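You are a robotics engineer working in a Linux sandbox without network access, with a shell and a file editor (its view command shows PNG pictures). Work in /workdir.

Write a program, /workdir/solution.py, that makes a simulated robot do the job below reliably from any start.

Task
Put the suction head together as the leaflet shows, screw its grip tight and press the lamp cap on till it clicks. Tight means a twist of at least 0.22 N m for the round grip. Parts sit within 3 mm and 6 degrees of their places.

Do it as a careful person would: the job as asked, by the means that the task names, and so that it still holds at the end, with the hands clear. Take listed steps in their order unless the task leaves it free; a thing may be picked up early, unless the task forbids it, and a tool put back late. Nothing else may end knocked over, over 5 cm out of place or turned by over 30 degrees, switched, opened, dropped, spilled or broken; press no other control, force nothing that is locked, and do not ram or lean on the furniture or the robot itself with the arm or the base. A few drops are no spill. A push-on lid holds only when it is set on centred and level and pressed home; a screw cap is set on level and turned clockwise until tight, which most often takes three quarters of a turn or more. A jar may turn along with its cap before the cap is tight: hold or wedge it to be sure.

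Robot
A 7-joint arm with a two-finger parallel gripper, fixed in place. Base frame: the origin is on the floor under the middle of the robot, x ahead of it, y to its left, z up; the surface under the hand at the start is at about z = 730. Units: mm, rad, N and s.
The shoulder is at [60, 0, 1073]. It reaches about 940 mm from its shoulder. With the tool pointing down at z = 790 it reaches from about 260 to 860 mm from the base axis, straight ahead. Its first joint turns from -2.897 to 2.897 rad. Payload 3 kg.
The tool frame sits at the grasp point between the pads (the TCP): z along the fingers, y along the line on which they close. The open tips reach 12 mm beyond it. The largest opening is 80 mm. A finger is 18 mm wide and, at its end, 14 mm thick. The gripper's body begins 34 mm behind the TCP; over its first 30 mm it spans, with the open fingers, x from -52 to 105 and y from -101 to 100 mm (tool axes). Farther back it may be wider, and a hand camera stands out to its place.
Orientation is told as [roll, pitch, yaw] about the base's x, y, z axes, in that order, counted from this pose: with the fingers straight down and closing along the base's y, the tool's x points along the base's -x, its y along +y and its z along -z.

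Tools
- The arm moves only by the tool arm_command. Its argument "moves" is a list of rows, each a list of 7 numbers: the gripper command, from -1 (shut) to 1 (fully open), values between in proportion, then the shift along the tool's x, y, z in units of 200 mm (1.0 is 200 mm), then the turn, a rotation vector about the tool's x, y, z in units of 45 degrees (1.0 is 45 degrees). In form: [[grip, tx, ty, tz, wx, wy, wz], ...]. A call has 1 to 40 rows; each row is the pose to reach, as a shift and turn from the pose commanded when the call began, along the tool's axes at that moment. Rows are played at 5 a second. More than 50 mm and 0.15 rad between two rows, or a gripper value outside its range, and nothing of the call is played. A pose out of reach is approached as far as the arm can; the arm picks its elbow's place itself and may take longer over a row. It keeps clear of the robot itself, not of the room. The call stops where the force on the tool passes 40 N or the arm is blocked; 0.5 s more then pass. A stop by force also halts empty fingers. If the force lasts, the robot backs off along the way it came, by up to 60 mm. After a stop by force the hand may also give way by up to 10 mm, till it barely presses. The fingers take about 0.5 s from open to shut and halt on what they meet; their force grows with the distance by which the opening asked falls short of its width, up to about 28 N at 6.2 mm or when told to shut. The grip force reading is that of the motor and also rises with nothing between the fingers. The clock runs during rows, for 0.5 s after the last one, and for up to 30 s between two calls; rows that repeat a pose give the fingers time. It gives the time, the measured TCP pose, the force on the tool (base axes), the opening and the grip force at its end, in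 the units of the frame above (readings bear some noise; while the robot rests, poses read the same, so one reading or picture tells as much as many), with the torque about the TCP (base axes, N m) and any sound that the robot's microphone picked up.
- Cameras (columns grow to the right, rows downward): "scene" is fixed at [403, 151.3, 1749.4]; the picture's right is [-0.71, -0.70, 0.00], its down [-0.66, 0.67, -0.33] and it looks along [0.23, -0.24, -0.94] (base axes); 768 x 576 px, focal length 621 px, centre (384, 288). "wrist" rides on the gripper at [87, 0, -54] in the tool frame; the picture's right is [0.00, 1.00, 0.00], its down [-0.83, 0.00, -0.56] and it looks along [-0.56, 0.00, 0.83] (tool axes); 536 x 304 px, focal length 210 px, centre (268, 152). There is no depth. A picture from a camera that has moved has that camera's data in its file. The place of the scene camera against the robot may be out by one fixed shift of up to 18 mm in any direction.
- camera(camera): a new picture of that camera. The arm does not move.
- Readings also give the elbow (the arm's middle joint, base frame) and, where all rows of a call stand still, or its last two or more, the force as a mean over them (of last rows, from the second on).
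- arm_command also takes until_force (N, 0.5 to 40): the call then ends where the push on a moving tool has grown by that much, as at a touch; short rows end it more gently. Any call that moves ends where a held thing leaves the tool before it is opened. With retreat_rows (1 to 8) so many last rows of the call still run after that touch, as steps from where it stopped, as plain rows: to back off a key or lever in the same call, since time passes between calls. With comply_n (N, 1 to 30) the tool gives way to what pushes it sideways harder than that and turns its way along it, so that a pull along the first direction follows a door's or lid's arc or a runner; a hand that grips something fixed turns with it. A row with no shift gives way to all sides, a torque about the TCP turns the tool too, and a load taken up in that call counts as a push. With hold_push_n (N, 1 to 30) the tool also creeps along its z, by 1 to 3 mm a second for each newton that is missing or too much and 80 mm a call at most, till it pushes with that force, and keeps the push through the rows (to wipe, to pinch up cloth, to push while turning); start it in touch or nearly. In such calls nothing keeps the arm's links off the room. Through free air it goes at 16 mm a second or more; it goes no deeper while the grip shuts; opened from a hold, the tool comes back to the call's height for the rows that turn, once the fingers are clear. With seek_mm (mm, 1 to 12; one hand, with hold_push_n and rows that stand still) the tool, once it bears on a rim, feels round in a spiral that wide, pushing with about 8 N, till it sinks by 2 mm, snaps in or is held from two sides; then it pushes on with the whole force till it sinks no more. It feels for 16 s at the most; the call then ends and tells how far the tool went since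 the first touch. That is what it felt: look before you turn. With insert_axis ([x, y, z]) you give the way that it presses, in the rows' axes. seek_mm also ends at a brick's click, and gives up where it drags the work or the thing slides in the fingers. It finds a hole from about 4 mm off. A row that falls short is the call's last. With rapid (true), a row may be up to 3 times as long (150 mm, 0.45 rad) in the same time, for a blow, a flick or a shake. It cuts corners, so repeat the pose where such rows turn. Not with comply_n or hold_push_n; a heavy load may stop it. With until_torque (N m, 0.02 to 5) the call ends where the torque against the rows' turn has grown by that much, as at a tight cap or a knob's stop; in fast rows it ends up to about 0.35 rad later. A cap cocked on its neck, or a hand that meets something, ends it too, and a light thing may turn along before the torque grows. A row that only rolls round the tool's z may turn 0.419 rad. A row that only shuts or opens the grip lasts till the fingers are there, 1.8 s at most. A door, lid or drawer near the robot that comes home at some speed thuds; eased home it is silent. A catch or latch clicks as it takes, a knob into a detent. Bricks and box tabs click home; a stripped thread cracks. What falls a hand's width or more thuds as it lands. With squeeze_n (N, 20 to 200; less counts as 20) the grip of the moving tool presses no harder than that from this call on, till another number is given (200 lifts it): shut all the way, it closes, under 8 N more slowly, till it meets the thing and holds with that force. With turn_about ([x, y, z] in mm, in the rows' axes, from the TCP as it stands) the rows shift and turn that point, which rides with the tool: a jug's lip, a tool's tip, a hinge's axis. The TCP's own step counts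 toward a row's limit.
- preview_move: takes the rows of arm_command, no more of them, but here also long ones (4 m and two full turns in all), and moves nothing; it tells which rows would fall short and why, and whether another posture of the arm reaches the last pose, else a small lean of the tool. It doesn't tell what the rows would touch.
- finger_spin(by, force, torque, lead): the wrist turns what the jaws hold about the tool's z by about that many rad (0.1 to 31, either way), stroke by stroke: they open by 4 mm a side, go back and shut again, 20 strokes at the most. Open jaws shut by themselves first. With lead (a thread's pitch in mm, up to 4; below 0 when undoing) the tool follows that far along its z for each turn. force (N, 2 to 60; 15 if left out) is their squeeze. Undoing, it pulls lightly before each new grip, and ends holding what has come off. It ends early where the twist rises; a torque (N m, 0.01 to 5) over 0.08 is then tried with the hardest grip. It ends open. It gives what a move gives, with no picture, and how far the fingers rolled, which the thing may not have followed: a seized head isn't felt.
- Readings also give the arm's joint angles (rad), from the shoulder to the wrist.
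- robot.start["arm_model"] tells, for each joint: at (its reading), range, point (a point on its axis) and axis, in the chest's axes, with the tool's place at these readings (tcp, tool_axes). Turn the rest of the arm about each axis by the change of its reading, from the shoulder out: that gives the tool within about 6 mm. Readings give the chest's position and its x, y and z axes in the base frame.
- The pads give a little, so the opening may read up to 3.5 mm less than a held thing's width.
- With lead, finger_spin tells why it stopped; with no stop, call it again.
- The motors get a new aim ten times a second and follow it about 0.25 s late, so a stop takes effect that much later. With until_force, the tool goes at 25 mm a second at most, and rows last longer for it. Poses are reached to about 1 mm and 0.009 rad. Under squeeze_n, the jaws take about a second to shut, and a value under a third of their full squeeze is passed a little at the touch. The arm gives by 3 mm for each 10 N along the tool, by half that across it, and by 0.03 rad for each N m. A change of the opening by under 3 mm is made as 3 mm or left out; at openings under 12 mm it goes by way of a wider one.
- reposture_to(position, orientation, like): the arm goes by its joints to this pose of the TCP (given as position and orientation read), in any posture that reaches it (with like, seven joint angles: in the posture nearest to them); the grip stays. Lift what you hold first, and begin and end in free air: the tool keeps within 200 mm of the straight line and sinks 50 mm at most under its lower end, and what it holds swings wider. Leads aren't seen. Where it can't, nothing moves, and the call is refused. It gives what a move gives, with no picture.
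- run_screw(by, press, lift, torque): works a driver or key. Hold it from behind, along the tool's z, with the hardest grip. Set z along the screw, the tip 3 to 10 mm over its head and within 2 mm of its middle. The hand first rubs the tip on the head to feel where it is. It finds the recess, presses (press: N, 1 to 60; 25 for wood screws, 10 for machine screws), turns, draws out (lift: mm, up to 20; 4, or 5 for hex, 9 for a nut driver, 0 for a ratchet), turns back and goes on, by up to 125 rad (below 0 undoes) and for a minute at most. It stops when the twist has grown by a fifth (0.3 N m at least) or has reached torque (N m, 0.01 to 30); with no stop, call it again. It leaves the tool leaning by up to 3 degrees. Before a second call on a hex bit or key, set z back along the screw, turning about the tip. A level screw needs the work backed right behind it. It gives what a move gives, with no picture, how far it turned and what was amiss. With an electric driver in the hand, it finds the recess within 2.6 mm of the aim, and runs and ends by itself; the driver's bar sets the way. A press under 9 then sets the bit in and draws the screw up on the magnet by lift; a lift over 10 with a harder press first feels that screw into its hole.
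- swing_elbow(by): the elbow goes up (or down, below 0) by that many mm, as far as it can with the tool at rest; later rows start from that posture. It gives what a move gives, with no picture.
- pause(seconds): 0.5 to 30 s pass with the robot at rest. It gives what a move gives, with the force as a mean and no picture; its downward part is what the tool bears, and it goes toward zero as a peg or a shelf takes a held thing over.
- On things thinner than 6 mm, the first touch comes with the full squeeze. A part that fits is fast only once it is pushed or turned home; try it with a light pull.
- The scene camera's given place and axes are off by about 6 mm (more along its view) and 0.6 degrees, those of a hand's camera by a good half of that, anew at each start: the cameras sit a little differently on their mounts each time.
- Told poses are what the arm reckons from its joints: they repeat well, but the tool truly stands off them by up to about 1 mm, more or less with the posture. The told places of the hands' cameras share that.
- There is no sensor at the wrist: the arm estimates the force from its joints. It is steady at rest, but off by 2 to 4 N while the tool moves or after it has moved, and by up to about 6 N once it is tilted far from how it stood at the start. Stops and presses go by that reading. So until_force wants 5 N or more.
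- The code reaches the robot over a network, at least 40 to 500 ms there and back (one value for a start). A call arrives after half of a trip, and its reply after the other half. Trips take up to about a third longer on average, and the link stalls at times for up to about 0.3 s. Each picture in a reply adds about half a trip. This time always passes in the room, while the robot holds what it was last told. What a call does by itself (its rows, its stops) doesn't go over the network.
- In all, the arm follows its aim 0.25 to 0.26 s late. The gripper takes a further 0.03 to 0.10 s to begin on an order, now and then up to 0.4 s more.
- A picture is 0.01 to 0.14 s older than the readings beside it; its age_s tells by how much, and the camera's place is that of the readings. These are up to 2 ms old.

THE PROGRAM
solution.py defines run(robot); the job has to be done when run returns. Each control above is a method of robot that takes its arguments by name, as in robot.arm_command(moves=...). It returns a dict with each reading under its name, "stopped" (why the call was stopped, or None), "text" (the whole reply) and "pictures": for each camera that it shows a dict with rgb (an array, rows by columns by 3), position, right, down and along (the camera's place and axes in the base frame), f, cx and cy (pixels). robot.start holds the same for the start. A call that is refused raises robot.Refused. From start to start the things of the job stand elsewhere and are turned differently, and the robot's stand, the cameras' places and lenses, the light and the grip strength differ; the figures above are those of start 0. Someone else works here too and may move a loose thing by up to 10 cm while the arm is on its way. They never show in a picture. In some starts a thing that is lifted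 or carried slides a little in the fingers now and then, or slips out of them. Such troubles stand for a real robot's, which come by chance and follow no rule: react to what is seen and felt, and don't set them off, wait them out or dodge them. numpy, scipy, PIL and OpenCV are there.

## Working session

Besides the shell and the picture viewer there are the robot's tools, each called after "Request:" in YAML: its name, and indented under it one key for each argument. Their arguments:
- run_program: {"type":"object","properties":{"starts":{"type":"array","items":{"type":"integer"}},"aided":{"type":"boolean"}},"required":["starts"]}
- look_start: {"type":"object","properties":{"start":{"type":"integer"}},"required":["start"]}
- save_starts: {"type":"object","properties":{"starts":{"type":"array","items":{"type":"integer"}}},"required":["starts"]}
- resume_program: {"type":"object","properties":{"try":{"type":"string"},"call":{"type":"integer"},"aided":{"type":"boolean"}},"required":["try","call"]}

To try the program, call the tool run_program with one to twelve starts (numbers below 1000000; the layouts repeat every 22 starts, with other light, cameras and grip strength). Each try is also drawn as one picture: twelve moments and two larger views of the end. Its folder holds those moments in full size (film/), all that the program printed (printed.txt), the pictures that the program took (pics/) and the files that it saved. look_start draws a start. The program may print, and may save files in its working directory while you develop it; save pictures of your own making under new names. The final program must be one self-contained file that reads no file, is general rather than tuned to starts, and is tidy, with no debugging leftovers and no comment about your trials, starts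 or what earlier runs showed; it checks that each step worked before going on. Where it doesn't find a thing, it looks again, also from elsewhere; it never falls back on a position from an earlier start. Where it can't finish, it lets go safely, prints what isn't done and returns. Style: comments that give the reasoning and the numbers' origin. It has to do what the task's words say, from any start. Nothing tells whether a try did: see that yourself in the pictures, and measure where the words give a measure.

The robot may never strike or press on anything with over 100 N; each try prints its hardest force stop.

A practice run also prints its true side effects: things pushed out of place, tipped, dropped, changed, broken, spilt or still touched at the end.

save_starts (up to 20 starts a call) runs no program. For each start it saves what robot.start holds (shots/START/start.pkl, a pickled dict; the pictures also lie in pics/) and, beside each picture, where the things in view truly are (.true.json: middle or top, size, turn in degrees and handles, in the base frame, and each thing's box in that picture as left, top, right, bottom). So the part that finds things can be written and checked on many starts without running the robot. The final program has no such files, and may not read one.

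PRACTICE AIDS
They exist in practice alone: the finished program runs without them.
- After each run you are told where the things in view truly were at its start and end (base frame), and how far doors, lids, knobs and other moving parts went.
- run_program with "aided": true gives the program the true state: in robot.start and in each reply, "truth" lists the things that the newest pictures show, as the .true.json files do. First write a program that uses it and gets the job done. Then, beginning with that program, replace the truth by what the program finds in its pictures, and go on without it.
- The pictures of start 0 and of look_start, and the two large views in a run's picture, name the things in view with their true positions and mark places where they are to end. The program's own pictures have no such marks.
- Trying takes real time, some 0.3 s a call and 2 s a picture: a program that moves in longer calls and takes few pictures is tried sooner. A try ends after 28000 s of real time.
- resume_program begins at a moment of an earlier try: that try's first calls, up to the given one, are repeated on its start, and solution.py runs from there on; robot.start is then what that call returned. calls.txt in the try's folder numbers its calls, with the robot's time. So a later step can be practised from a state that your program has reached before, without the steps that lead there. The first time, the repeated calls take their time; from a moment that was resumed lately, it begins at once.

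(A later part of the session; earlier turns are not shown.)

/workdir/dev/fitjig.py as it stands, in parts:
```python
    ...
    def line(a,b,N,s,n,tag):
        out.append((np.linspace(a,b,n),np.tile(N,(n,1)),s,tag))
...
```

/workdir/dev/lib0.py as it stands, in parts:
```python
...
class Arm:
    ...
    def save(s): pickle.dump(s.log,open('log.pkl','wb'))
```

```bash
cd /workdir && cp /tmp/final_039.py solution.py; python3 - <<'EOF'
import json,glob,re
import numpy as np
for run in ('039_start213','040_start213'):
    rows=[l.split() for l in open(f'runs/{run}/calls.txt')]
    t=np.array([float(r[1]) for r in rows]); d=np.diff(t,prepend=0); n=[r[3] for r in rows]
    print(run)
    i=0
    while i<len(rows):
        if n[i]=='camera':
            j=i+1
            while j<len(rows) and n[j]=='arm_command': j+=1
            if j-i-1>=3:
                f=f'runs/{run}/pics/{j+2:03d}_wrist.json'
                p=json.load(open(f))['position'] if glob.glob(f) else None
                print(i+2,round(t[i]),d[i+1:j].round(1).tolist(),n[j] if j<len(rows) else '',p)
        i+=1
EOF
```

```text
039_start213
66 130 [1.1, 1.1, 1.0, 1.0, 1.6, 1.3] pause None
85 150 [1.4, 1.3, 1.4, 1.2, 1.3] pause None
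105 180 [1.1, 1.1, 2.3, 1.2] pause [621.4, -36.0, 871.6]
122 200 [1.5, 1.0, 2.0, 1.2, 1.5] pause None
142 236 [1.1, 1.1, 1.0, 1.1, 2.3, 1.3] pause None
157 253 [1.5, 1.1, 1.0, 1.1] pause [595.2, 191.0, 909.6]
163 259 [1.5, 1.1, 2.2, 1.2, 1.5] pause None
183 289 [1.2, 1.0, 1.0, 1.1, 1.7, 1.2] pause [598.8, -26.7, 890.4]
202 310 [1.6, 2.8, 1.2, 1.3] pause [724.0, 245.8, 909.6]
221 344 [1.2, 1.0, 1.1, 1.0, 2.0, 1.8] pause [576.7, 25.2, 920.2]
236 362 [1.6, 1.0, 1.0, 1.1] pause None
242 368 [1.6, 1.1, 1.1, 1.8, 1.7, 1.2] pause None
263 402 [1.2, 1.0, 1.1, 2.2, 1.3] pause [606.9, -11.2, 927.6]
277 419 [1.5, 1.1, 1.0, 1.0] pause None
283 424 [1.6, 2.0, 1.2, 1.4] pause None
302 453 [1.1, 1.1, 1.0, 2.0, 1.3] pause [481.1, -271.3, 957.8]
316 470 [1.6, 1.1, 1.0] pause None
321 475 [1.5, 1.1, 1.0, 1.1, 1.9, 1.2, 1.5] pause None
343 506 [1.1, 2.1, 1.2] pause None
358 523 [1.6, 1.9, 1.3, 1.4] pause None
378 552 [1.1, 1.1, 1.0, 1.1, 2.1, 1.2] pause None
397 574 [1.5, 2.1, 1.3, 1.4] pause None
417 614 [1.2, 1.1, 1.0, 1.1, 1.8, 1.2] pause None
458 711 [1.1, 1.1, 1.0, 1.1, 1.8, 1.3] pause None
498 763 [1.1, 2.1, 1.2] pause None
510 777 [1.6, 1.1, 1.0, 1.0] pause None
516 783 [1.6, 1.0, 2.0, 1.1, 1.4] pause None
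536 813 [1.2, 1.1, 1.0, 1.0, 1.7, 1.2] pause None
554 832 [1.5, 1.4, 1.2, 1.3] pause None
573 856 [1.1, 2.2, 1.2] pause None
585 870 [1.5, 1.0, 1.1, 1.0] pause None
591 876 [1.5, 1.8, 1.5, 1.4] pause None
610 900 [1.1, 2.4, 1.8] pause None
622 916 [1.6, 1.0, 1.0] pause [750.5, 124.8, 866.2]
627 920 [1.6, 1.8, 1.2, 1.5] pause None
646 948 [1.2, 1.0, 1.1, 1.0, 2.2, 1.3] pause None
661 964 [1.2, 1.0, 1.1, 1.0] pause None
671 974 [3.7, 1.3, 1.4] pause None
689 1000 [1.2, 1.0, 2.0, 1.3] pause None
702 1014 [1.8, 1.0, 1.1, 1.0] pause [763.2, -106.0, 978.2]
708 1021 [1.9, 1.0, 1.1, 1.7, 1.1, 1.2, 1.5] pause None
717 1032 [2.2, 1.0, 1.0] finger_spin None
725 1105 [6.0, 1.8, 1.1, 1.1, 1.0, 1.1] finger_spin [664.5, -147.1, 911.2]
753 1185 [1.2, 1.0, 1.6, 1.3] pause None
769 1202 [1.9, 1.0, 1.2, 1.1, 1.5, 5.4, 1.2, 1.3] pause [698.6, 75.6, 963.7]
788 1231 [2.6, 1.0, 1.1, 1.0]  None
040_start213
66 114 [1.1, 1.0, 1.6, 1.2] pause None
82 131 [1.3, 1.7, 1.3, 1.2] pause [487.3, 260.7, 835.5]
101 160 [1.2, 1.0, 1.0, 1.1, 2.2, 1.7] pause None
116 178 [1.4, 1.0, 1.1, 1.0] pause [385.3, 68.6, 843.8]
122 184 [1.3, 1.1, 2.0, 1.2, 1.4] pause None
155 238 [1.2, 1.0, 1.1, 2.4, 1.2] pause None
169 255 [1.3, 1.1, 1.0, 1.1] pause None
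175 260 [1.4, 2.1, 1.3, 1.4] pause None
194 289 [1.1, 1.1, 1.0, 1.0, 1.8, 1.2] pause None
209 306 [1.5, 1.1, 1.0, 1.0] pause None
215 312 [1.5, 1.0, 1.1, 2.7, 1.2, 1.3] pause None
236 345 [1.1, 2.1, 1.3] pause None
252 362 [1.5, 1.9, 1.2, 1.2] pause None
271 392 [1.1, 1.1, 1.0, 1.1, 2.2, 1.3] pause [405.6, 213.7, 940.2]
286 409 [1.4, 1.1, 1.0, 1.1] pause None
292 415 [1.5, 1.9, 1.3, 1.4] pause None
311 442 [1.1, 1.1, 1.0, 1.1, 2.0, 1.2] pause None
326 460 [1.5, 1.1, 1.0] pause None
331 465 [1.4, 1.1, 2.0, 1.2, 1.4] pause None
351 493 [1.1, 1.1, 2.1, 1.2] pause None
368 514 [1.6, 1.9, 1.3, 1.4] pause None
388 541 [1.1, 1.1, 1.0, 1.1, 2.1, 1.3] pause None
403 560 [1.6, 1.0, 1.1, 1.0] pause None
409 566 [1.5, 1.0, 1.1, 2.0, 1.3, 1.4] pause [641.8, -135.8, 895.0]
431 607 [1.1, 1.1, 1.0, 1.7, 1.2] pause None
471 701 [1.2, 1.9, 1.2] pause None
508 750 [1.3, 1.0, 1.1, 1.0, 2.2, 1.2] pause None
523 768 [1.7, 1.1, 1.0, 1.1] pause None
529 774 [1.7, 2.0, 1.2, 1.5] pause None
548 803 [1.1, 1.0, 1.1, 1.0, 1.7, 1.3] pause None
563 820 [1.6, 1.0, 1.0] pause [543.0, 191.6, 971.5]
568 824 [1.6, 1.4, 1.6, 1.3] pause None
587 849 [1.2, 1.0, 1.1, 1.0, 2.2, 1.2] pause None
605 869 [1.5, 1.8, 1.5, 1.4] pause None
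624 894 [1.2, 2.1, 1.3] pause None
636 908 [1.7, 1.0, 1.1, 1.0] pause None
642 914 [1.7, 1.9, 1.0, 1.5] pause None
661 943 [1.2, 1.0, 1.1, 1.0, 2.2, 1.2] pause None
676 959 [1.2, 1.0, 1.1, 1.0] pause [750.7, 183.9, 866.3]
686 968 [3.2, 1.1, 6.4, 1.0, 1.4] pause None
706 1001 [1.2, 1.0, 1.1, 1.0, 2.1, 1.2] pause [762.9, -107.0, 889.3]
721 1018 [1.9, 1.0, 1.1, 1.0] pause None
727 1024 [1.8, 1.8, 1.0, 1.3, 1.4] pause None
741 1106 [6.2, 1.9, 1.0, 1.1] finger_spin [636.0, -88.0, 916.1]
768 1195 [1.1, 1.1, 1.6, 1.2] pause None
784 1212 [2.0, 1.6, 1.2, 1.3] pause None
799 1233 [2.8, 1.1, 1.0, 1.0]  None
```

```bash
cd /workdir && cat > solution.py <<'EOF'
def run(robot):
    print([line for line in robot.start['text'].splitlines() if 'stop' in line or 'position' in line[:9] or 'grip_w' in line])
EOF
```

```text
(no output)
```

Request:
resume_program:
  try: "039_start213"
  call: 226

```text
start 213: the program ran to its end; ended at 352 s after 0 calls; force stops 0; side effects: vac fan is still touched; picture: runs/041_start213/film.png
truly, at the start (base frame, mm): dust cup middle [486.0, 67.0, 756.0], turned 105.0 degrees; filter cartridge middle [757.0, 338.0, 765.0], turned 83.0 degrees; motor mount middle [549.0, 311.0, 752.0], turned -101.0 degrees; fan motor middle [628.0, 283.0, 766.0], turned -48.0 degrees; impeller middle [493.0, 231.0, 743.0], turned 44.0 degrees; battery cell middle [578.0, -336.0, 770.0], turned -96.0 degrees; battery cell middle [510.0, -364.0, 770.0], turned 144.0 degrees; battery cell middle [467.0, -215.0, 739.0], turned -89.0 degrees; battery cell middle [550.0, -208.0, 770.0], turned 6.0 degrees; battery cell middle [636.0, -382.0, 770.0], turned -39.0 degrees; contact bar middle [595.0, -240.0, 744.0], turned -90.0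 degrees; end panel middle [752.0, 270.0, 780.0], turned -90.0 degrees; end panel middle [752.0, 210.0, 780.0], turned -90.0 degrees; head cover middle [765.0, -20.0, 775.0], turned -90.0 degrees; round grip middle [724.0, -228.0, 764.0], turned 51.0 degrees; lamp cap middle [556.0, -260.0, 744.0], turned -64.0 degrees
truly, at the end (base frame, mm): dust cup middle [641.0, 87.0, 773.0], turned 166.0 degrees; filter cartridge middle [641.0, 86.0, 783.0], turned -180.0 degrees; motor mount middle [640.0, 40.0, 766.0], turned -59.0 degrees; fan motor middle [640.0, 40.0, 784.0], turned -13.0 degrees; impeller middle [494.0, 231.0, 743.0], turned 45.0 degrees; battery cell middle [578.0, -336.0, 770.0], turned -96.0 degrees; battery cell middle [510.0, -364.0, 770.0], turned 144.0 degrees; battery cell middle [467.0, -215.0, 739.0], turned -89.0 degrees; battery cell middle [550.0, -208.0, 770.0], turned 6.0 degrees; battery cell middle [636.0, -382.0, 770.0], turned -39.0 degrees; contact bar middle [595.0, -240.0, 744.0], turned -90.0 degrees; end panel middle [752.0, 270.0, 780.0], turned -90.0 degrees; end panel middle [752.0, 210.0, 780.0], turned -90.0 degrees; head cover middle [765.0, -20.0, 775.0], turned -90.0 degrees; round grip middle [724.0, -228.0, 764.0], turned 51.0 degrees; lamp cap middle [556.0, -260.0, 744.0], turned -64.0 degrees
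['position: [489.0, 230.4, 751.6]', 'grip_width: 38.7']
```

```bash
cd /workdir && cp /tmp/final_039.py solution.py && cmp solution.py runs/039_start212/solution.py && echo identical
```

```text
identical
```

Request:
run_program:
  starts: [400,401,402,403,404,405,406,407,408,409,410,411]
  aided: false

```text
start 400: the program ran to its end; ended at 1646 s after 909 calls; force stops 0; side effects: none; picture: runs/042_start400/film.png
truly, at the start (base frame, mm): dust cup middle [421.0, 395.0, 759.0], turned 68.0 degrees; filter cartridge middle [345.0, 666.0, 765.0], turned -31.0 degrees; motor mount middle [290.0, 643.0, 752.0], turned -45.0 degrees; fan motor middle [371.0, 718.0, 766.0], turned 79.0 degrees; impeller middle [318.0, 544.0, 744.0], turned 20.0 degrees; battery cell middle [503.0, 261.0, 763.0], turned -53.0 degrees; battery cell middle [725.0, 190.0, 770.0], turned -22.0 degrees; battery cell middle [714.0, 249.0, 770.0], turned -45.0 degrees; battery cell middle [704.0, 107.0, 770.0], turned -71.0 degrees; battery cell middle [814.0, 134.0, 770.0], turned -93.0 degrees; contact bar middle [593.0, 206.0, 744.0], turned -16.0 degrees; end panel middle [447.0, 687.0, 780.0], turned -45.0 degrees; end panel middle [489.0, 645.0, 780.0], turned -45.0 degrees; head cover middle [634.0, 528.0, 775.0], turned -30.0 degrees; round grip middle [781.0, 415.0, 764.0], turned 120.0 degrees; lamp cap middle [653.0, 247.0, 744.0], turned -2.0 degrees
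truly, at the end (base frame, mm): end panel middle [642.0, 334.0, 790.0], turned -45.0 degrees; end panel middle [476.0, 501.0, 790.0], turned -45.0 degrees; head cover middle [558.0, 418.0, 799.0], turned -45.0 degrees; round grip middle [549.0, 426.0, 856.0], turned -28.0 degrees; lamp cap middle [611.0, 364.0, 837.0], turned -11.0 degrees; suction head chassis middle [559.0, 417.0, 793.0], turned -45.0 degrees; suction head kit board middle [573.0, 431.0, 742.0], turned -45.0 degrees; suction head leaflet middle [838.0, 570.0, 863.0], turned -45.0 degrees
Starting on the cell again: stopped in row 4: the held thing left the tool
Starting on the panel again: stopped in row 4: the held thing left the tool
Starting on the grip again: stopped in row 5: the held thing left the tool
Starting on the grip again: stopped in row 4: the held thing left the tool

start 401: the program ran to its end; ended at 1024 s after 757 calls; force stops 0; side effects: none; picture: runs/042_start401/film.png
truly, at the start (base frame, mm): dust cup middle [335.0, 448.0, 759.0], turned 145.0 degrees; filter cartridge middle [358.0, 680.0, 765.0], turned 8.0 degrees; fan motor middle [297.0, 802.0, 766.0], turned 97.0 degrees; impeller middle [176.0, 726.0, 744.0], turned 82.0 degrees; battery cell middle [727.0, 235.0, 770.0], turned -61.0 degrees; battery cell middle [412.0, 376.0, 770.0], turned -165.0 degrees; battery cell middle [537.0, 330.0, 770.0], turned -134.0 degrees; battery cell middle [623.0, 316.0, 770.0], turned 135.0 degrees; battery cell middle [813.0, 157.0, 763.0], turned -49.0 degrees; contact bar middle [589.0, 257.0, 744.0], turned -33.0 degrees; end panel middle [376.0, 758.0, 780.0], turned -45.0 degrees; end panel middle [419.0, 716.0, 780.0], turned -45.0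 degrees; head cover middle [590.0, 562.0, 775.0], turned -45.0 degrees; round grip middle [744.0, 437.0, 764.0], turned 118.0 degrees; lamp cap middle [661.0, 281.0, 744.0], turned 79.0 degrees; suction head chassis middle [488.0, 488.0, 793.0], turned -45.0 degrees
truly, at the end (base frame, mm): end panel middle [572.0, 405.0, 790.0], turned -45.0 degrees; end panel middle [404.0, 571.0, 790.0], turned -44.0 degrees; head cover middle [487.0, 488.0, 799.0], turned -45.0 degrees; round grip middle [479.0, 497.0, 856.0], turned 101.0 degrees; lamp cap middle [540.0, 435.0, 837.0], turned 106.0 degrees; suction head chassis middle [488.0, 488.0, 793.0], turned -45.0 degrees; suction head kit board middle [502.0, 502.0, 742.0], turned -45.0 degrees; suction head leaflet middle [752.0, 643.0, 863.0], turned -45.0 degrees

start 402: the program ran to its end; ended at 1478 s after 915 calls; force stops 0; side effects: none; picture: runs/042_start402/film.png
truly, at the start (base frame, mm): dust cup middle [506.0, 20.0, 759.0], turned -171.0 degrees; filter cartridge middle [739.0, 306.0, 765.0], turned -85.0 degrees; motor mount middle [488.0, 156.0, 749.0], turned 43.0 degrees; fan motor middle [647.0, 162.0, 766.0], turned -125.0 degrees; impeller middle [516.0, 253.0, 744.0], turned -166.0 degrees; battery cell middle [589.0, -329.0, 770.0], turned -117.0 degrees; battery cell middle [516.0, -405.0, 770.0], turned -36.0 degrees; battery cell middle [528.0, -58.0, 770.0], turned 72.0 degrees; battery cell middle [458.0, -300.0, 739.0], turned 89.0 degrees; battery cell middle [660.0, -432.0, 770.0], turned -90.0 degrees; contact bar middle [518.0, -243.0, 744.0], turned -54.0 degrees; end panel middle [752.0, 220.0, 780.0], turned -90.0 degrees; end panel middle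 [752.0, 160.0, 780.0], turned -90.0 degrees; head cover middle [765.0, -70.0, 775.0], turned -90.0 degrees; round grip middle [744.0, -248.0, 764.0], turned -45.0 degrees; lamp cap middle [597.0, -234.0, 744.0], turned 92.0 degrees
truly, at the end (base frame, mm): end panel middle [639.0, -167.0, 790.0], turned -90.0 degrees; end panel middle [639.0, 68.0, 790.0], turned -90.0 degrees; head cover middle [640.0, -50.0, 799.0], turned -90.0 degrees; round grip middle [639.0, -37.0, 856.0], turned -54.0 degrees; lamp cap middle [640.0, -125.0, 837.0], turned 79.0 degrees; suction head chassis middle [639.0, -50.0, 793.0], turned -90.0 degrees; suction head kit board middle [660.0, -50.0, 742.0], turned -90.0 degrees; suction head leaflet middle [939.0, -134.0, 863.0], turned -91.0 degrees
Starting on the cell again: stopped in row 4: the held thing left the tool

start 403: the program ran to its end; ended at 1278 s after 696 calls; force stops 0; side effects: none; picture: runs/042_start403/film.png
truly, at the start (base frame, mm): dust cup middle [513.0, 166.0, 759.0], turned 130.0 degrees; filter cartridge middle [839.0, 272.0, 757.0], turned -22.0 degrees; motor mount middle [548.0, 378.0, 752.0], turned -58.0 degrees; fan motor middle [747.0, 356.0, 766.0], turned -34.0 degrees; impeller middle [519.0, 292.0, 744.0], turned -142.0 degrees; battery cell middle [553.0, -85.0, 770.0], turned -45.0 degrees; battery cell middle [536.0, -351.0, 770.0], turned -127.0 degrees; battery cell middle [622.0, -191.0, 770.0], turned -22.0 degrees; battery cell middle [660.0, -334.0, 770.0], turned -90.0 degrees; battery cell middle [550.0, -499.0, 763.0], turned -31.0 degrees; contact bar middle [513.0, -239.0, 744.0], turned 53.0 degrees; end panel middle [752.0, 270.0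, 780.0], turned -90.0 degrees; end panel middle [752.0, 210.0, 780.0], turned -90.0 degrees; head cover middle [762.0, 13.0, 775.0], turned 93.0 degrees; round grip middle [765.0, -224.0, 764.0], turned 164.0 degrees; lamp cap middle [556.0, -134.0, 744.0], turned 127.0 degrees
truly, at the end (base frame, mm): end panel middle [640.0, -118.0, 790.0], turned -90.0 degrees; end panel middle [640.0, 118.0, 790.0], turned -90.0 degrees; head cover middle [640.0, 1.0, 799.0], turned -90.0 degrees; round grip middle [640.0, 13.0, 856.0], turned 153.0 degrees; lamp cap middle [640.0, -74.0, 837.0], turned 146.0 degrees; suction head chassis middle [640.0, 0.0, 793.0], turned -90.0 degrees; suction head kit board middle [660.0, 0.0, 742.0], turned -90.0 degrees; suction head leaflet middle [942.0, -107.0, 863.0], turned -89.0 degrees

start 404: the program ran to its end; ended at 996 s after 697 calls; force stops 0; side effects: none; picture: runs/042_start404/film.png
truly, at the start (base frame, mm): dust cup middle [587.0, 223.0, 759.0], turned 39.0 degrees; filter cartridge middle [731.0, 354.0, 765.0], turned -95.0 degrees; motor mount middle [563.0, 365.0, 752.0], turned 114.0 degrees; fan motor middle [783.0, 336.0, 766.0], turned 40.0 degrees; impeller middle [493.0, 242.0, 742.0], turned 1.0 degrees; battery cell middle [551.0, -354.0, 770.0], turned 149.0 degrees; battery cell middle [512.0, -211.0, 770.0], turned 125.0 degrees; battery cell middle [557.0, -276.0, 770.0], turned 175.0 degrees; battery cell middle [597.0, -271.0, 770.0], turned 46.0 degrees; battery cell middle [588.0, -479.0, 763.0], turned 107.0 degrees; contact bar middle [507.0, 4.0, 744.0], turned 73.0 degrees; end panel middle [752.0, 270.0, 780.0], turned -90.0 degrees; end panel middle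 [752.0, 210.0, 780.0], turned -90.0 degrees; head cover middle [765.0, -20.0, 775.0], turned -90.0 degrees; round grip middle [794.0, -229.0, 764.0], turned -88.0 degrees; lamp cap middle [520.0, -293.0, 744.0], turned 90.0 degrees
truly, at the end (base frame, mm): end panel middle [640.0, -118.0, 790.0], turned -90.0 degrees; end panel middle [640.0, 118.0, 790.0], turned -90.0 degrees; head cover middle [640.0, 0.0, 799.0], turned -90.0 degrees; round grip middle [640.0, 13.0, 856.0], turned -86.0 degrees; lamp cap middle [640.0, -75.0, 837.0], turned 117.0 degrees; suction head chassis middle [640.0, 0.0, 793.0], turned -90.0 degrees; suction head kit board middle [660.0, 0.0, 742.0], turned -90.0 degrees; suction head leaflet middle [947.0, -58.0, 863.0], turned -90.0 degrees

start 405: the program ran to its end; ended at 1427 s after 885 calls; force stops 0; side effects: none; picture: runs/042_start405/film.png
truly, at the start (base frame, mm): dust cup middle [609.0, 301.0, 759.0], turned 61.0 degrees; filter cartridge middle [840.0, 176.0, 757.0], turned 27.0 degrees; motor mount middle [525.0, 158.0, 752.0], turned 25.0 degrees; fan motor middle [814.0, 268.0, 766.0], turned 129.0 degrees; impeller middle [515.0, 311.0, 744.0], turned -80.0 degrees; battery cell middle [636.0, -323.0, 770.0], turned 178.0 degrees; battery cell middle [509.0, -123.0, 770.0], turned -128.0 degrees; battery cell middle [518.0, -329.0, 770.0], turned 128.0 degrees; battery cell middle [556.0, -332.0, 770.0], turned -120.0 degrees; battery cell middle [542.0, -547.0, 763.0], turned 50.0 degrees; contact bar middle [565.0, -411.0, 744.0], turned -51.0 degrees; end panel middle [752.0, 220.0, 780.0], turned -90.0 degrees; end panel middle [752.0, 160.0, 780.0], turned -90.0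 degrees; head cover middle [765.0, -70.0, 775.0], turned -90.0 degrees; round grip middle [778.0, -288.0, 764.0], turned 105.0 degrees; lamp cap middle [525.0, -276.0, 744.0], turned -139.0 degrees
truly, at the end (base frame, mm): end panel middle [640.0, -168.0, 790.0], turned -90.0 degrees; end panel middle [640.0, 68.0, 790.0], turned -90.0 degrees; head cover middle [640.0, -48.0, 799.0], turned -90.0 degrees; round grip middle [640.0, -37.0, 856.0], turned 113.0 degrees; lamp cap middle [640.0, -123.0, 837.0], turned -100.0 degrees; suction head chassis middle [640.0, -50.0, 793.0], turned -90.0 degrees; suction head kit board middle [660.0, -50.0, 742.0], turned -90.0 degrees; suction head leaflet middle [935.0, -173.0, 863.0], turned -89.0 degrees
Starting on the impeller again: stopped in row 5: the held thing left the tool
Starting on the cell again: stopped in row 4: the held thing left the tool

start 406: the program ran to its end; ended at 1133 s after 708 calls; force stops 0; side effects: none; picture: runs/042_start406/film.png
truly, at the start (base frame, mm): dust cup middle [596.0, 346.0, 759.0], turned 22.0 degrees; filter cartridge middle [620.0, 241.0, 765.0], turned 75.0 degrees; motor mount middle [548.0, 283.0, 752.0], turned 17.0 degrees; fan motor middle [768.0, 295.0, 766.0], turned -135.0 degrees; impeller middle [497.0, 106.0, 744.0], turned -119.0 degrees; battery cell middle [547.0, -414.0, 770.0], turned 124.0 degrees; battery cell middle [533.0, -189.0, 770.0], turned 60.0 degrees; battery cell middle [543.0, -68.0, 770.0], turned 132.0 degrees; battery cell middle [501.0, -320.0, 770.0], turned 152.0 degrees; battery cell middle [633.0, -479.0, 763.0], turned 41.0 degrees; contact bar middle [595.0, -290.0, 744.0], turned -90.0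 degrees; end panel middle [752.0, 220.0, 780.0], turned -90.0 degrees; end panel middle [752.0, 160.0, 780.0], turned -90.0 degrees; head cover middle [765.0, -70.0, 775.0], turned -90.0 degrees; round grip middle [754.0, -246.0, 764.0], turned 139.0 degrees; lamp cap middle [555.0, -255.0, 744.0], turned 95.0 degrees
truly, at the end (base frame, mm): end panel middle [640.0, -168.0, 790.0], turned -90.0 degrees; end panel middle [640.0, 68.0, 790.0], turned -90.0 degrees; head cover middle [640.0, -50.0, 799.0], turned -90.0 degrees; round grip middle [640.0, -37.0, 856.0], turned 140.0 degrees; lamp cap middle [640.0, -125.0, 837.0], turned 130.0 degrees; suction head chassis middle [640.0, -50.0, 793.0], turned -90.0 degrees; suction head kit board middle [660.0, -50.0, 742.0], turned -90.0 degrees; suction head leaflet middle [946.0, -64.0, 863.0], turned -90.0 degrees

start 407: the program ran to its end; ended at 1207 s after 818 calls; force stops 0; side effects: none; picture: runs/042_start407/film.png
truly, at the start (base frame, mm): dust cup middle [537.0, 238.0, 759.0], turned 133.0 degrees; filter cartridge middle [769.0, 397.0, 765.0], turned -133.0 degrees; motor mount middle [513.0, 359.0, 752.0], turned -127.0 degrees; fan motor middle [870.0, 330.0, 745.0], turned 96.0 degrees; impeller middle [590.0, 356.0, 744.0], turned 32.0 degrees; battery cell middle [600.0, -211.0, 770.0], turned 160.0 degrees; battery cell middle [531.0, -15.0, 770.0], turned -85.0 degrees; battery cell middle [569.0, -246.0, 770.0], turned -73.0 degrees; battery cell middle [501.0, -252.0, 770.0], turned -163.0 degrees; battery cell middle [669.0, -433.0, 763.0], turned -117.0 degrees; contact bar middle [543.0, -151.0, 744.0], turned -156.0 degrees; end panel middle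 [752.0, 320.0, 780.0], turned -90.0 degrees; end panel middle [752.0, 260.0, 780.0], turned -90.0 degrees; head cover middle [765.0, 30.0, 775.0], turned -90.0 degrees; round grip middle [710.0, -141.0, 764.0], turned -152.0 degrees; lamp cap middle [618.0, -247.0, 744.0], turned -68.0 degrees
truly, at the end (base frame, mm): end panel middle [639.0, 168.0, 790.0], turned -90.0 degrees; end panel middle [639.0, -68.0, 790.0], turned -90.0 degrees; head cover middle [640.0, 51.0, 799.0], turned -90.0 degrees; round grip middle [639.0, 63.0, 856.0], turned -140.0 degrees; lamp cap middle [640.0, -24.0, 837.0], turned -41.0 degrees; suction head chassis middle [639.0, 50.0, 793.0], turned -90.0 degrees; suction head kit board middle [660.0, 50.0, 742.0], turned -90.0 degrees; suction head leaflet middle [937.0, -34.0, 863.0], turned -90.0 degrees

start 408: the program ran to its end; ended at 2135 s after 1202 calls; force stops 0; side effects: none; picture: runs/042_start408/film.png
truly, at the start (base frame, mm): dust cup middle [539.0, 302.0, 759.0], turned -28.0 degrees; filter cartridge middle [684.0, 343.0, 765.0], turned -54.0 degrees; motor mount middle [584.0, 388.0, 752.0], turned 42.0 degrees; fan motor middle [873.0, 212.0, 745.0], turned 90.0 degrees; impeller middle [521.0, 394.0, 744.0], turned 4.0 degrees; battery cell middle [558.0, -84.0, 770.0], turned -167.0 degrees; battery cell middle [617.0, -197.0, 770.0], turned -2.0 degrees; battery cell middle [514.0, -77.0, 770.0], turned -69.0 degrees; battery cell middle [562.0, -332.0, 770.0], turned 21.0 degrees; battery cell middle [660.0, -382.0, 770.0], turned -90.0 degrees; contact bar middle [529.0, -208.0, 744.0], turned 149.0 degrees; end panel middle [752.0, 270.0, 780.0], turned -90.0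 degrees; end panel middle [752.0, 210.0, 780.0], turned -90.0 degrees; head cover middle [765.0, -20.0, 775.0], turned -90.0 degrees; round grip middle [801.0, -174.0, 764.0], turned -171.0 degrees; lamp cap middle [582.0, -283.0, 744.0], turned 68.0 degrees
truly, at the end (base frame, mm): end panel middle [640.0, -118.0, 790.0], turned -90.0 degrees; end panel middle [640.0, 118.0, 790.0], turned -90.0 degrees; head cover middle [640.0, 1.0, 799.0], turned -90.0 degrees; round grip middle [640.0, 13.0, 856.0], turned 176.0 degrees; lamp cap middle [641.0, -74.0, 837.0], turned 87.0 degrees; suction head chassis middle [640.0, 0.0, 793.0], turned -90.0 degrees; suction head kit board middle [660.0, 0.0, 742.0], turned -90.0 degrees; suction head leaflet middle [941.0, -110.0, 863.0], turned -91.0 degrees
Starting on the mount again: stopped in row 4: the held thing left the tool
Starting on the cell again: stopped in row 4: the held thing left the tool
Starting on the cell again: stopped in row 5: the held thing left the tool
Starting on the cell again: stopped in row 6: the held thing left the tool
Starting on the cell again: stopped in row 4: the held thing left the tool

start 409: the program ran to its end; ended at 1251 s after 775 calls; force stops 0; side effects: none; picture: runs/042_start409/film.png
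truly, at the start (base frame, mm): dust cup middle [519.0, 182.0, 759.0], turned -164.0 degrees; filter cartridge middle [704.0, 434.0, 765.0], turned 145.0 degrees; motor mount middle [529.0, 284.0, 752.0], turned -116.0 degrees; fan motor middle [788.0, 431.0, 766.0], turned -87.0 degrees; impeller middle [603.0, 408.0, 744.0], turned 6.0 degrees; battery cell middle [543.0, 8.0, 770.0], turned 92.0 degrees; battery cell middle [549.0, -79.0, 770.0], turned 177.0 degrees; battery cell middle [491.0, -54.0, 763.0], turned 35.0 degrees; battery cell middle [543.0, 52.0, 770.0], turned -50.0 degrees; battery cell middle [660.0, -282.0, 770.0], turned -90.0 degrees; contact bar middle [569.0, -145.0, 744.0], turned 169.0 degrees; end panel middle [752.0, 370.0, 780.0], turned -90.0 degrees; end panel middle [752.0, 310.0, 780.0], turned -90.0 degrees; head cover middle [770.0, 165.0, 775.0], turned 73.0 degrees; round grip middle [769.0, -113.0, 764.0], turned -168.0 degrees; lamp cap middle [635.0, -219.0, 744.0], turned 147.0 degrees
truly, at the end (base frame, mm): end panel middle [639.0, -18.0, 790.0], turned -90.0 degrees; end panel middle [639.0, 218.0, 790.0], turned -90.0 degrees; head cover middle [640.0, 101.0, 799.0], turned -90.0 degrees; round grip middle [640.0, 113.0, 856.0], turned -176.0 degrees; lamp cap middle [640.0, 26.0, 837.0], turned -179.0 degrees; suction head chassis middle [640.0, 100.0, 793.0], turned -90.0 degrees; suction head kit board middle [660.0, 100.0, 742.0], turned -90.0 degrees; suction head leaflet middle [943.0, 30.0, 863.0], turned -90.0 degrees

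start 410: the program ran to its end; ended at 1421 s after 984 calls; force stops 0; side effects: none; picture: runs/042_start410/film.png
truly, at the start (base frame, mm): dust cup middle [540.0, 183.0, 759.0], turned -16.0 degrees; filter cartridge middle [723.0, 308.0, 765.0], turned 74.0 degrees; motor mount middle [578.0, 317.0, 752.0], turned 175.0 degrees; fan motor middle [663.0, 261.0, 766.0], turned 163.0 degrees; impeller middle [534.0, 90.0, 744.0], turned -164.0 degrees; battery cell middle [467.0, -20.0, 739.0], turned 90.0 degrees; battery cell middle [468.0, -191.0, 739.0], turned -90.0 degrees; battery cell middle [534.0, -187.0, 770.0], turned 69.0 degrees; battery cell middle [506.0, -338.0, 770.0], turned 126.0 degrees; battery cell middle [660.0, -382.0, 770.0], turned -90.0 degrees; contact bar middle [581.0, -263.0, 744.0], turned 17.0 degrees; end panel middle [752.0, 270.0, 780.0], turned -90.0 degrees; end panel middle [752.0, 210.0, 780.0], turned -90.0 degrees; head cover middle [789.0, -27.0, 775.0], turned -84.0 degrees; round grip middle [726.0, -211.0, 764.0], turned -129.0 degrees; lamp cap middle [572.0, -328.0, 744.0], turned 80.0 degrees
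truly, at the end (base frame, mm): end panel middle [640.0, -117.0, 790.0], turned -90.0 degrees; end panel middle [639.0, 118.0, 790.0], turned -90.0 degrees; head cover middle [640.0, 1.0, 799.0], turned -90.0 degrees; round grip middle [640.0, 13.0, 856.0], turned -114.0 degrees; lamp cap middle [640.0, -74.0, 837.0], turned 119.0 degrees; suction head chassis middle [640.0, 0.0, 793.0], turned -90.0 degrees; suction head kit board middle [660.0, 0.0, 742.0], turned -90.0 degrees; suction head leaflet middle [943.0, -70.0, 863.0], turned -90.0 degrees
Starting on the cell again: stopped in row 6: the held thing left the tool
Starting on the cell again: stopped in row 6: the held thing left the tool
Starting on the panel again: stopped in row 4: the held thing left the tool

start 411: the program ran to its end; ended at 1465 s after 978 calls; force stops 0; side effects: none; picture: runs/042_start411/film.png
truly, at the start (base frame, mm): dust cup middle [486.0, 67.0, 756.0], turned 105.0 degrees; filter cartridge middle [757.0, 338.0, 765.0], turned 83.0 degrees; motor mount middle [549.0, 311.0, 752.0], turned -101.0 degrees; fan motor middle [628.0, 283.0, 766.0], turned -48.0 degrees; impeller middle [493.0, 231.0, 743.0], turned 44.0 degrees; battery cell middle [578.0, -336.0, 770.0], turned -96.0 degrees; battery cell middle [510.0, -364.0, 770.0], turned 144.0 degrees; battery cell middle [467.0, -215.0, 739.0], turned -89.0 degrees; battery cell middle [550.0, -208.0, 770.0], turned 6.0 degrees; battery cell middle [636.0, -382.0, 770.0], turned -39.0 degrees; contact bar middle [595.0, -240.0, 744.0], turned -90.0 degrees; end panel middle [752.0, 270.0, 780.0], turned -90.0 degrees; end panel middle [752.0, 210.0, 780.0], turned -90.0 degrees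; head cover middle [765.0, -20.0, 775.0], turned -90.0 degrees; round grip middle [724.0, -228.0, 764.0], turned 51.0 degrees; lamp cap middle [556.0, -260.0, 744.0], turned -64.0 degrees
truly, at the end (base frame, mm): end panel middle [640.0, -118.0, 790.0], turned -90.0 degrees; end panel middle [640.0, 118.0, 790.0], turned -90.0 degrees; head cover middle [640.0, 1.0, 799.0], turned -90.0 degrees; round grip middle [640.0, 13.0, 856.0], turned 58.0 degrees; lamp cap middle [640.0, -74.0, 837.0], turned -32.0 degrees; suction head chassis middle [640.0, 0.0, 793.0], turned -90.0 degrees; suction head kit board middle [660.0, 0.0, 742.0], turned -90.0 degrees; suction head leaflet middle [941.0, -74.0, 863.0], turned -93.0 degrees
Starting on the cell again: stopped in row 4: the held thing left the tool
Starting on the panel again: stopped in row 6: the held thing left the tool
```

```bash
cd /workdir && cmp solution.py runs/042_start400/solution.py && echo identical; grep -c "left the tool" runs/039_*/printed.txt runs/042_*/printed.txt | grep -v ":0"; grep -l Stopped runs/039_*/printed.txt runs/042_*/printed.txt; python3 - <<'EOF'
import glob, numpy as np
from PIL import Image
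fs=sorted(glob.glob('/workdir/runs/042_start408/pics/*_wrist.png'),key=lambda f:int(f.split('/')[-1].split('_')[0]))
pick=[fs[i] for i in np.linspace(len(fs)-62,len(fs)-1,12).astype(int)]
ims=[np.array(Image.open(f).convert('RGB')) for f in pick]
Image.fromarray(np.vstack([np.hstack(ims[i:i+3]) for i in range(0,12,3)])).save('/tmp/v.png')
EOF
```

```text
identical
runs/039_start218/printed.txt:4
runs/039_start221/printed.txt:4
runs/042_start400/printed.txt:4
runs/042_start402/printed.txt:1
runs/042_start405/printed.txt:2
runs/042_start408/printed.txt:5
runs/042_start410/printed.txt:3
runs/042_start411/printed.txt:2
```

View /tmp/v.png

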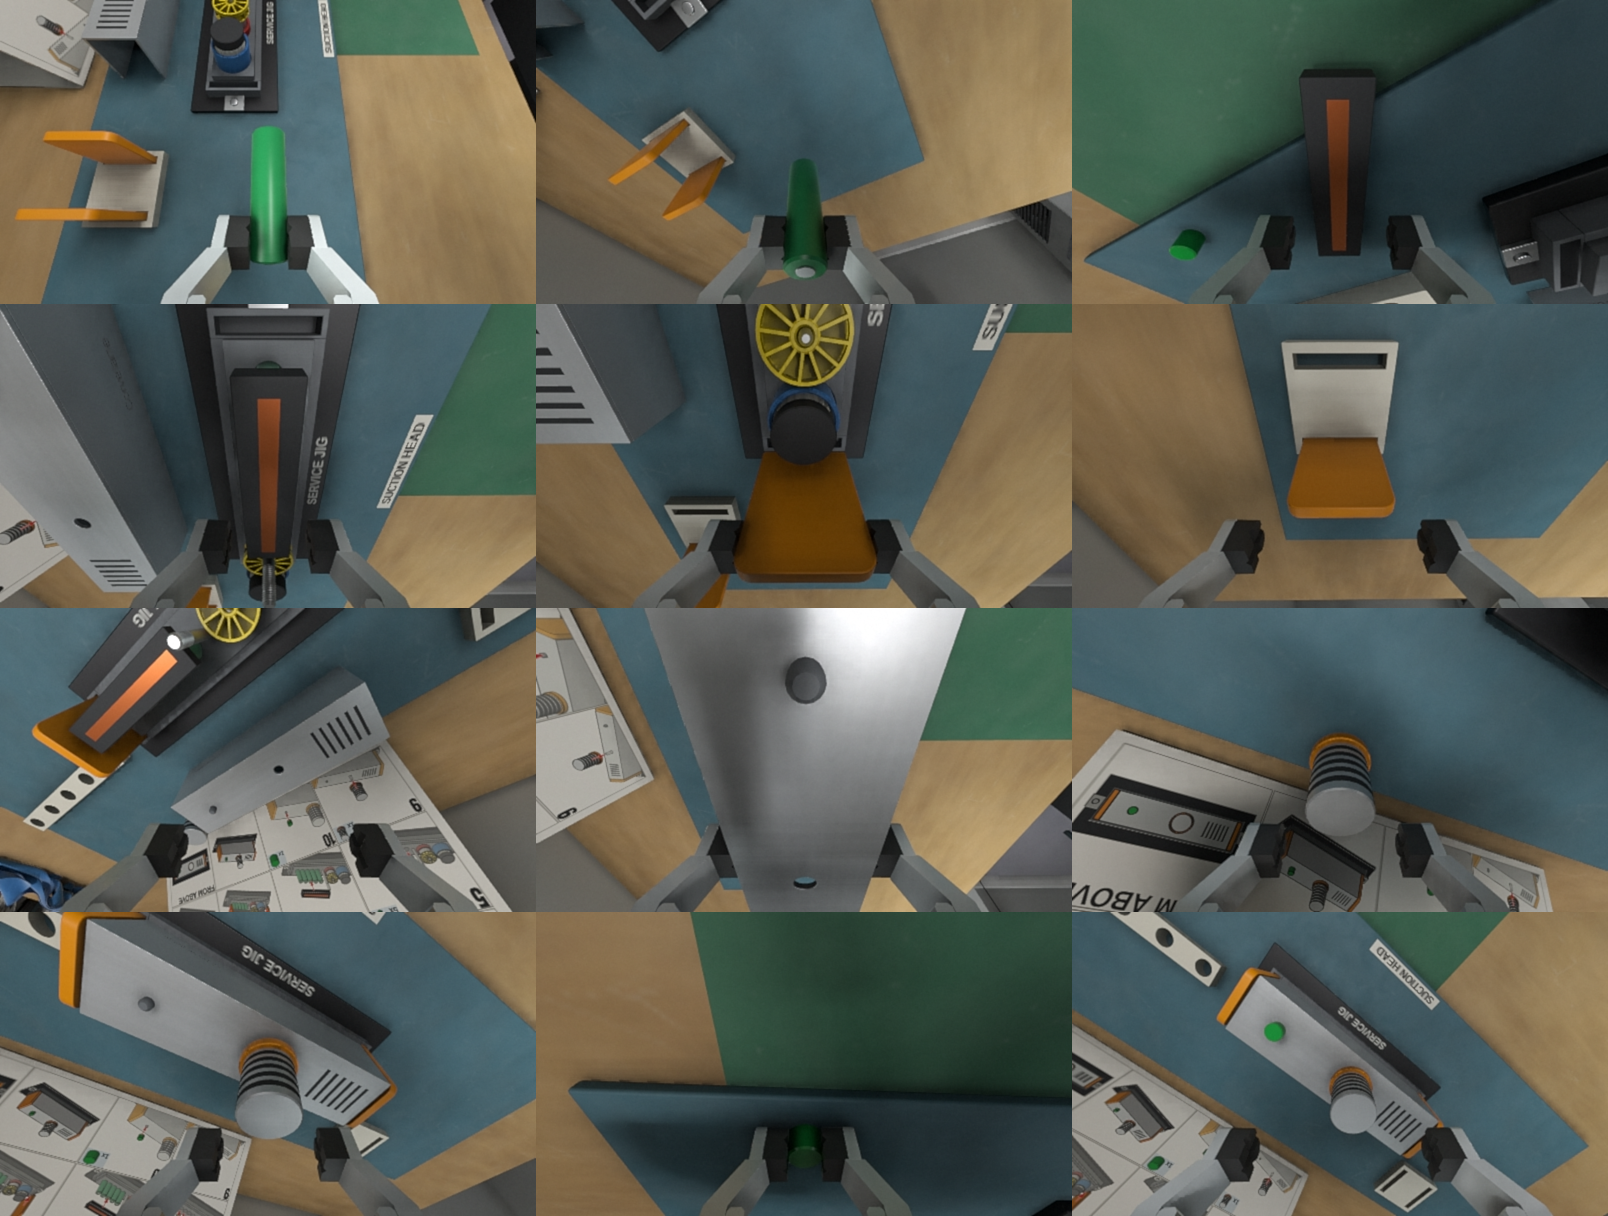

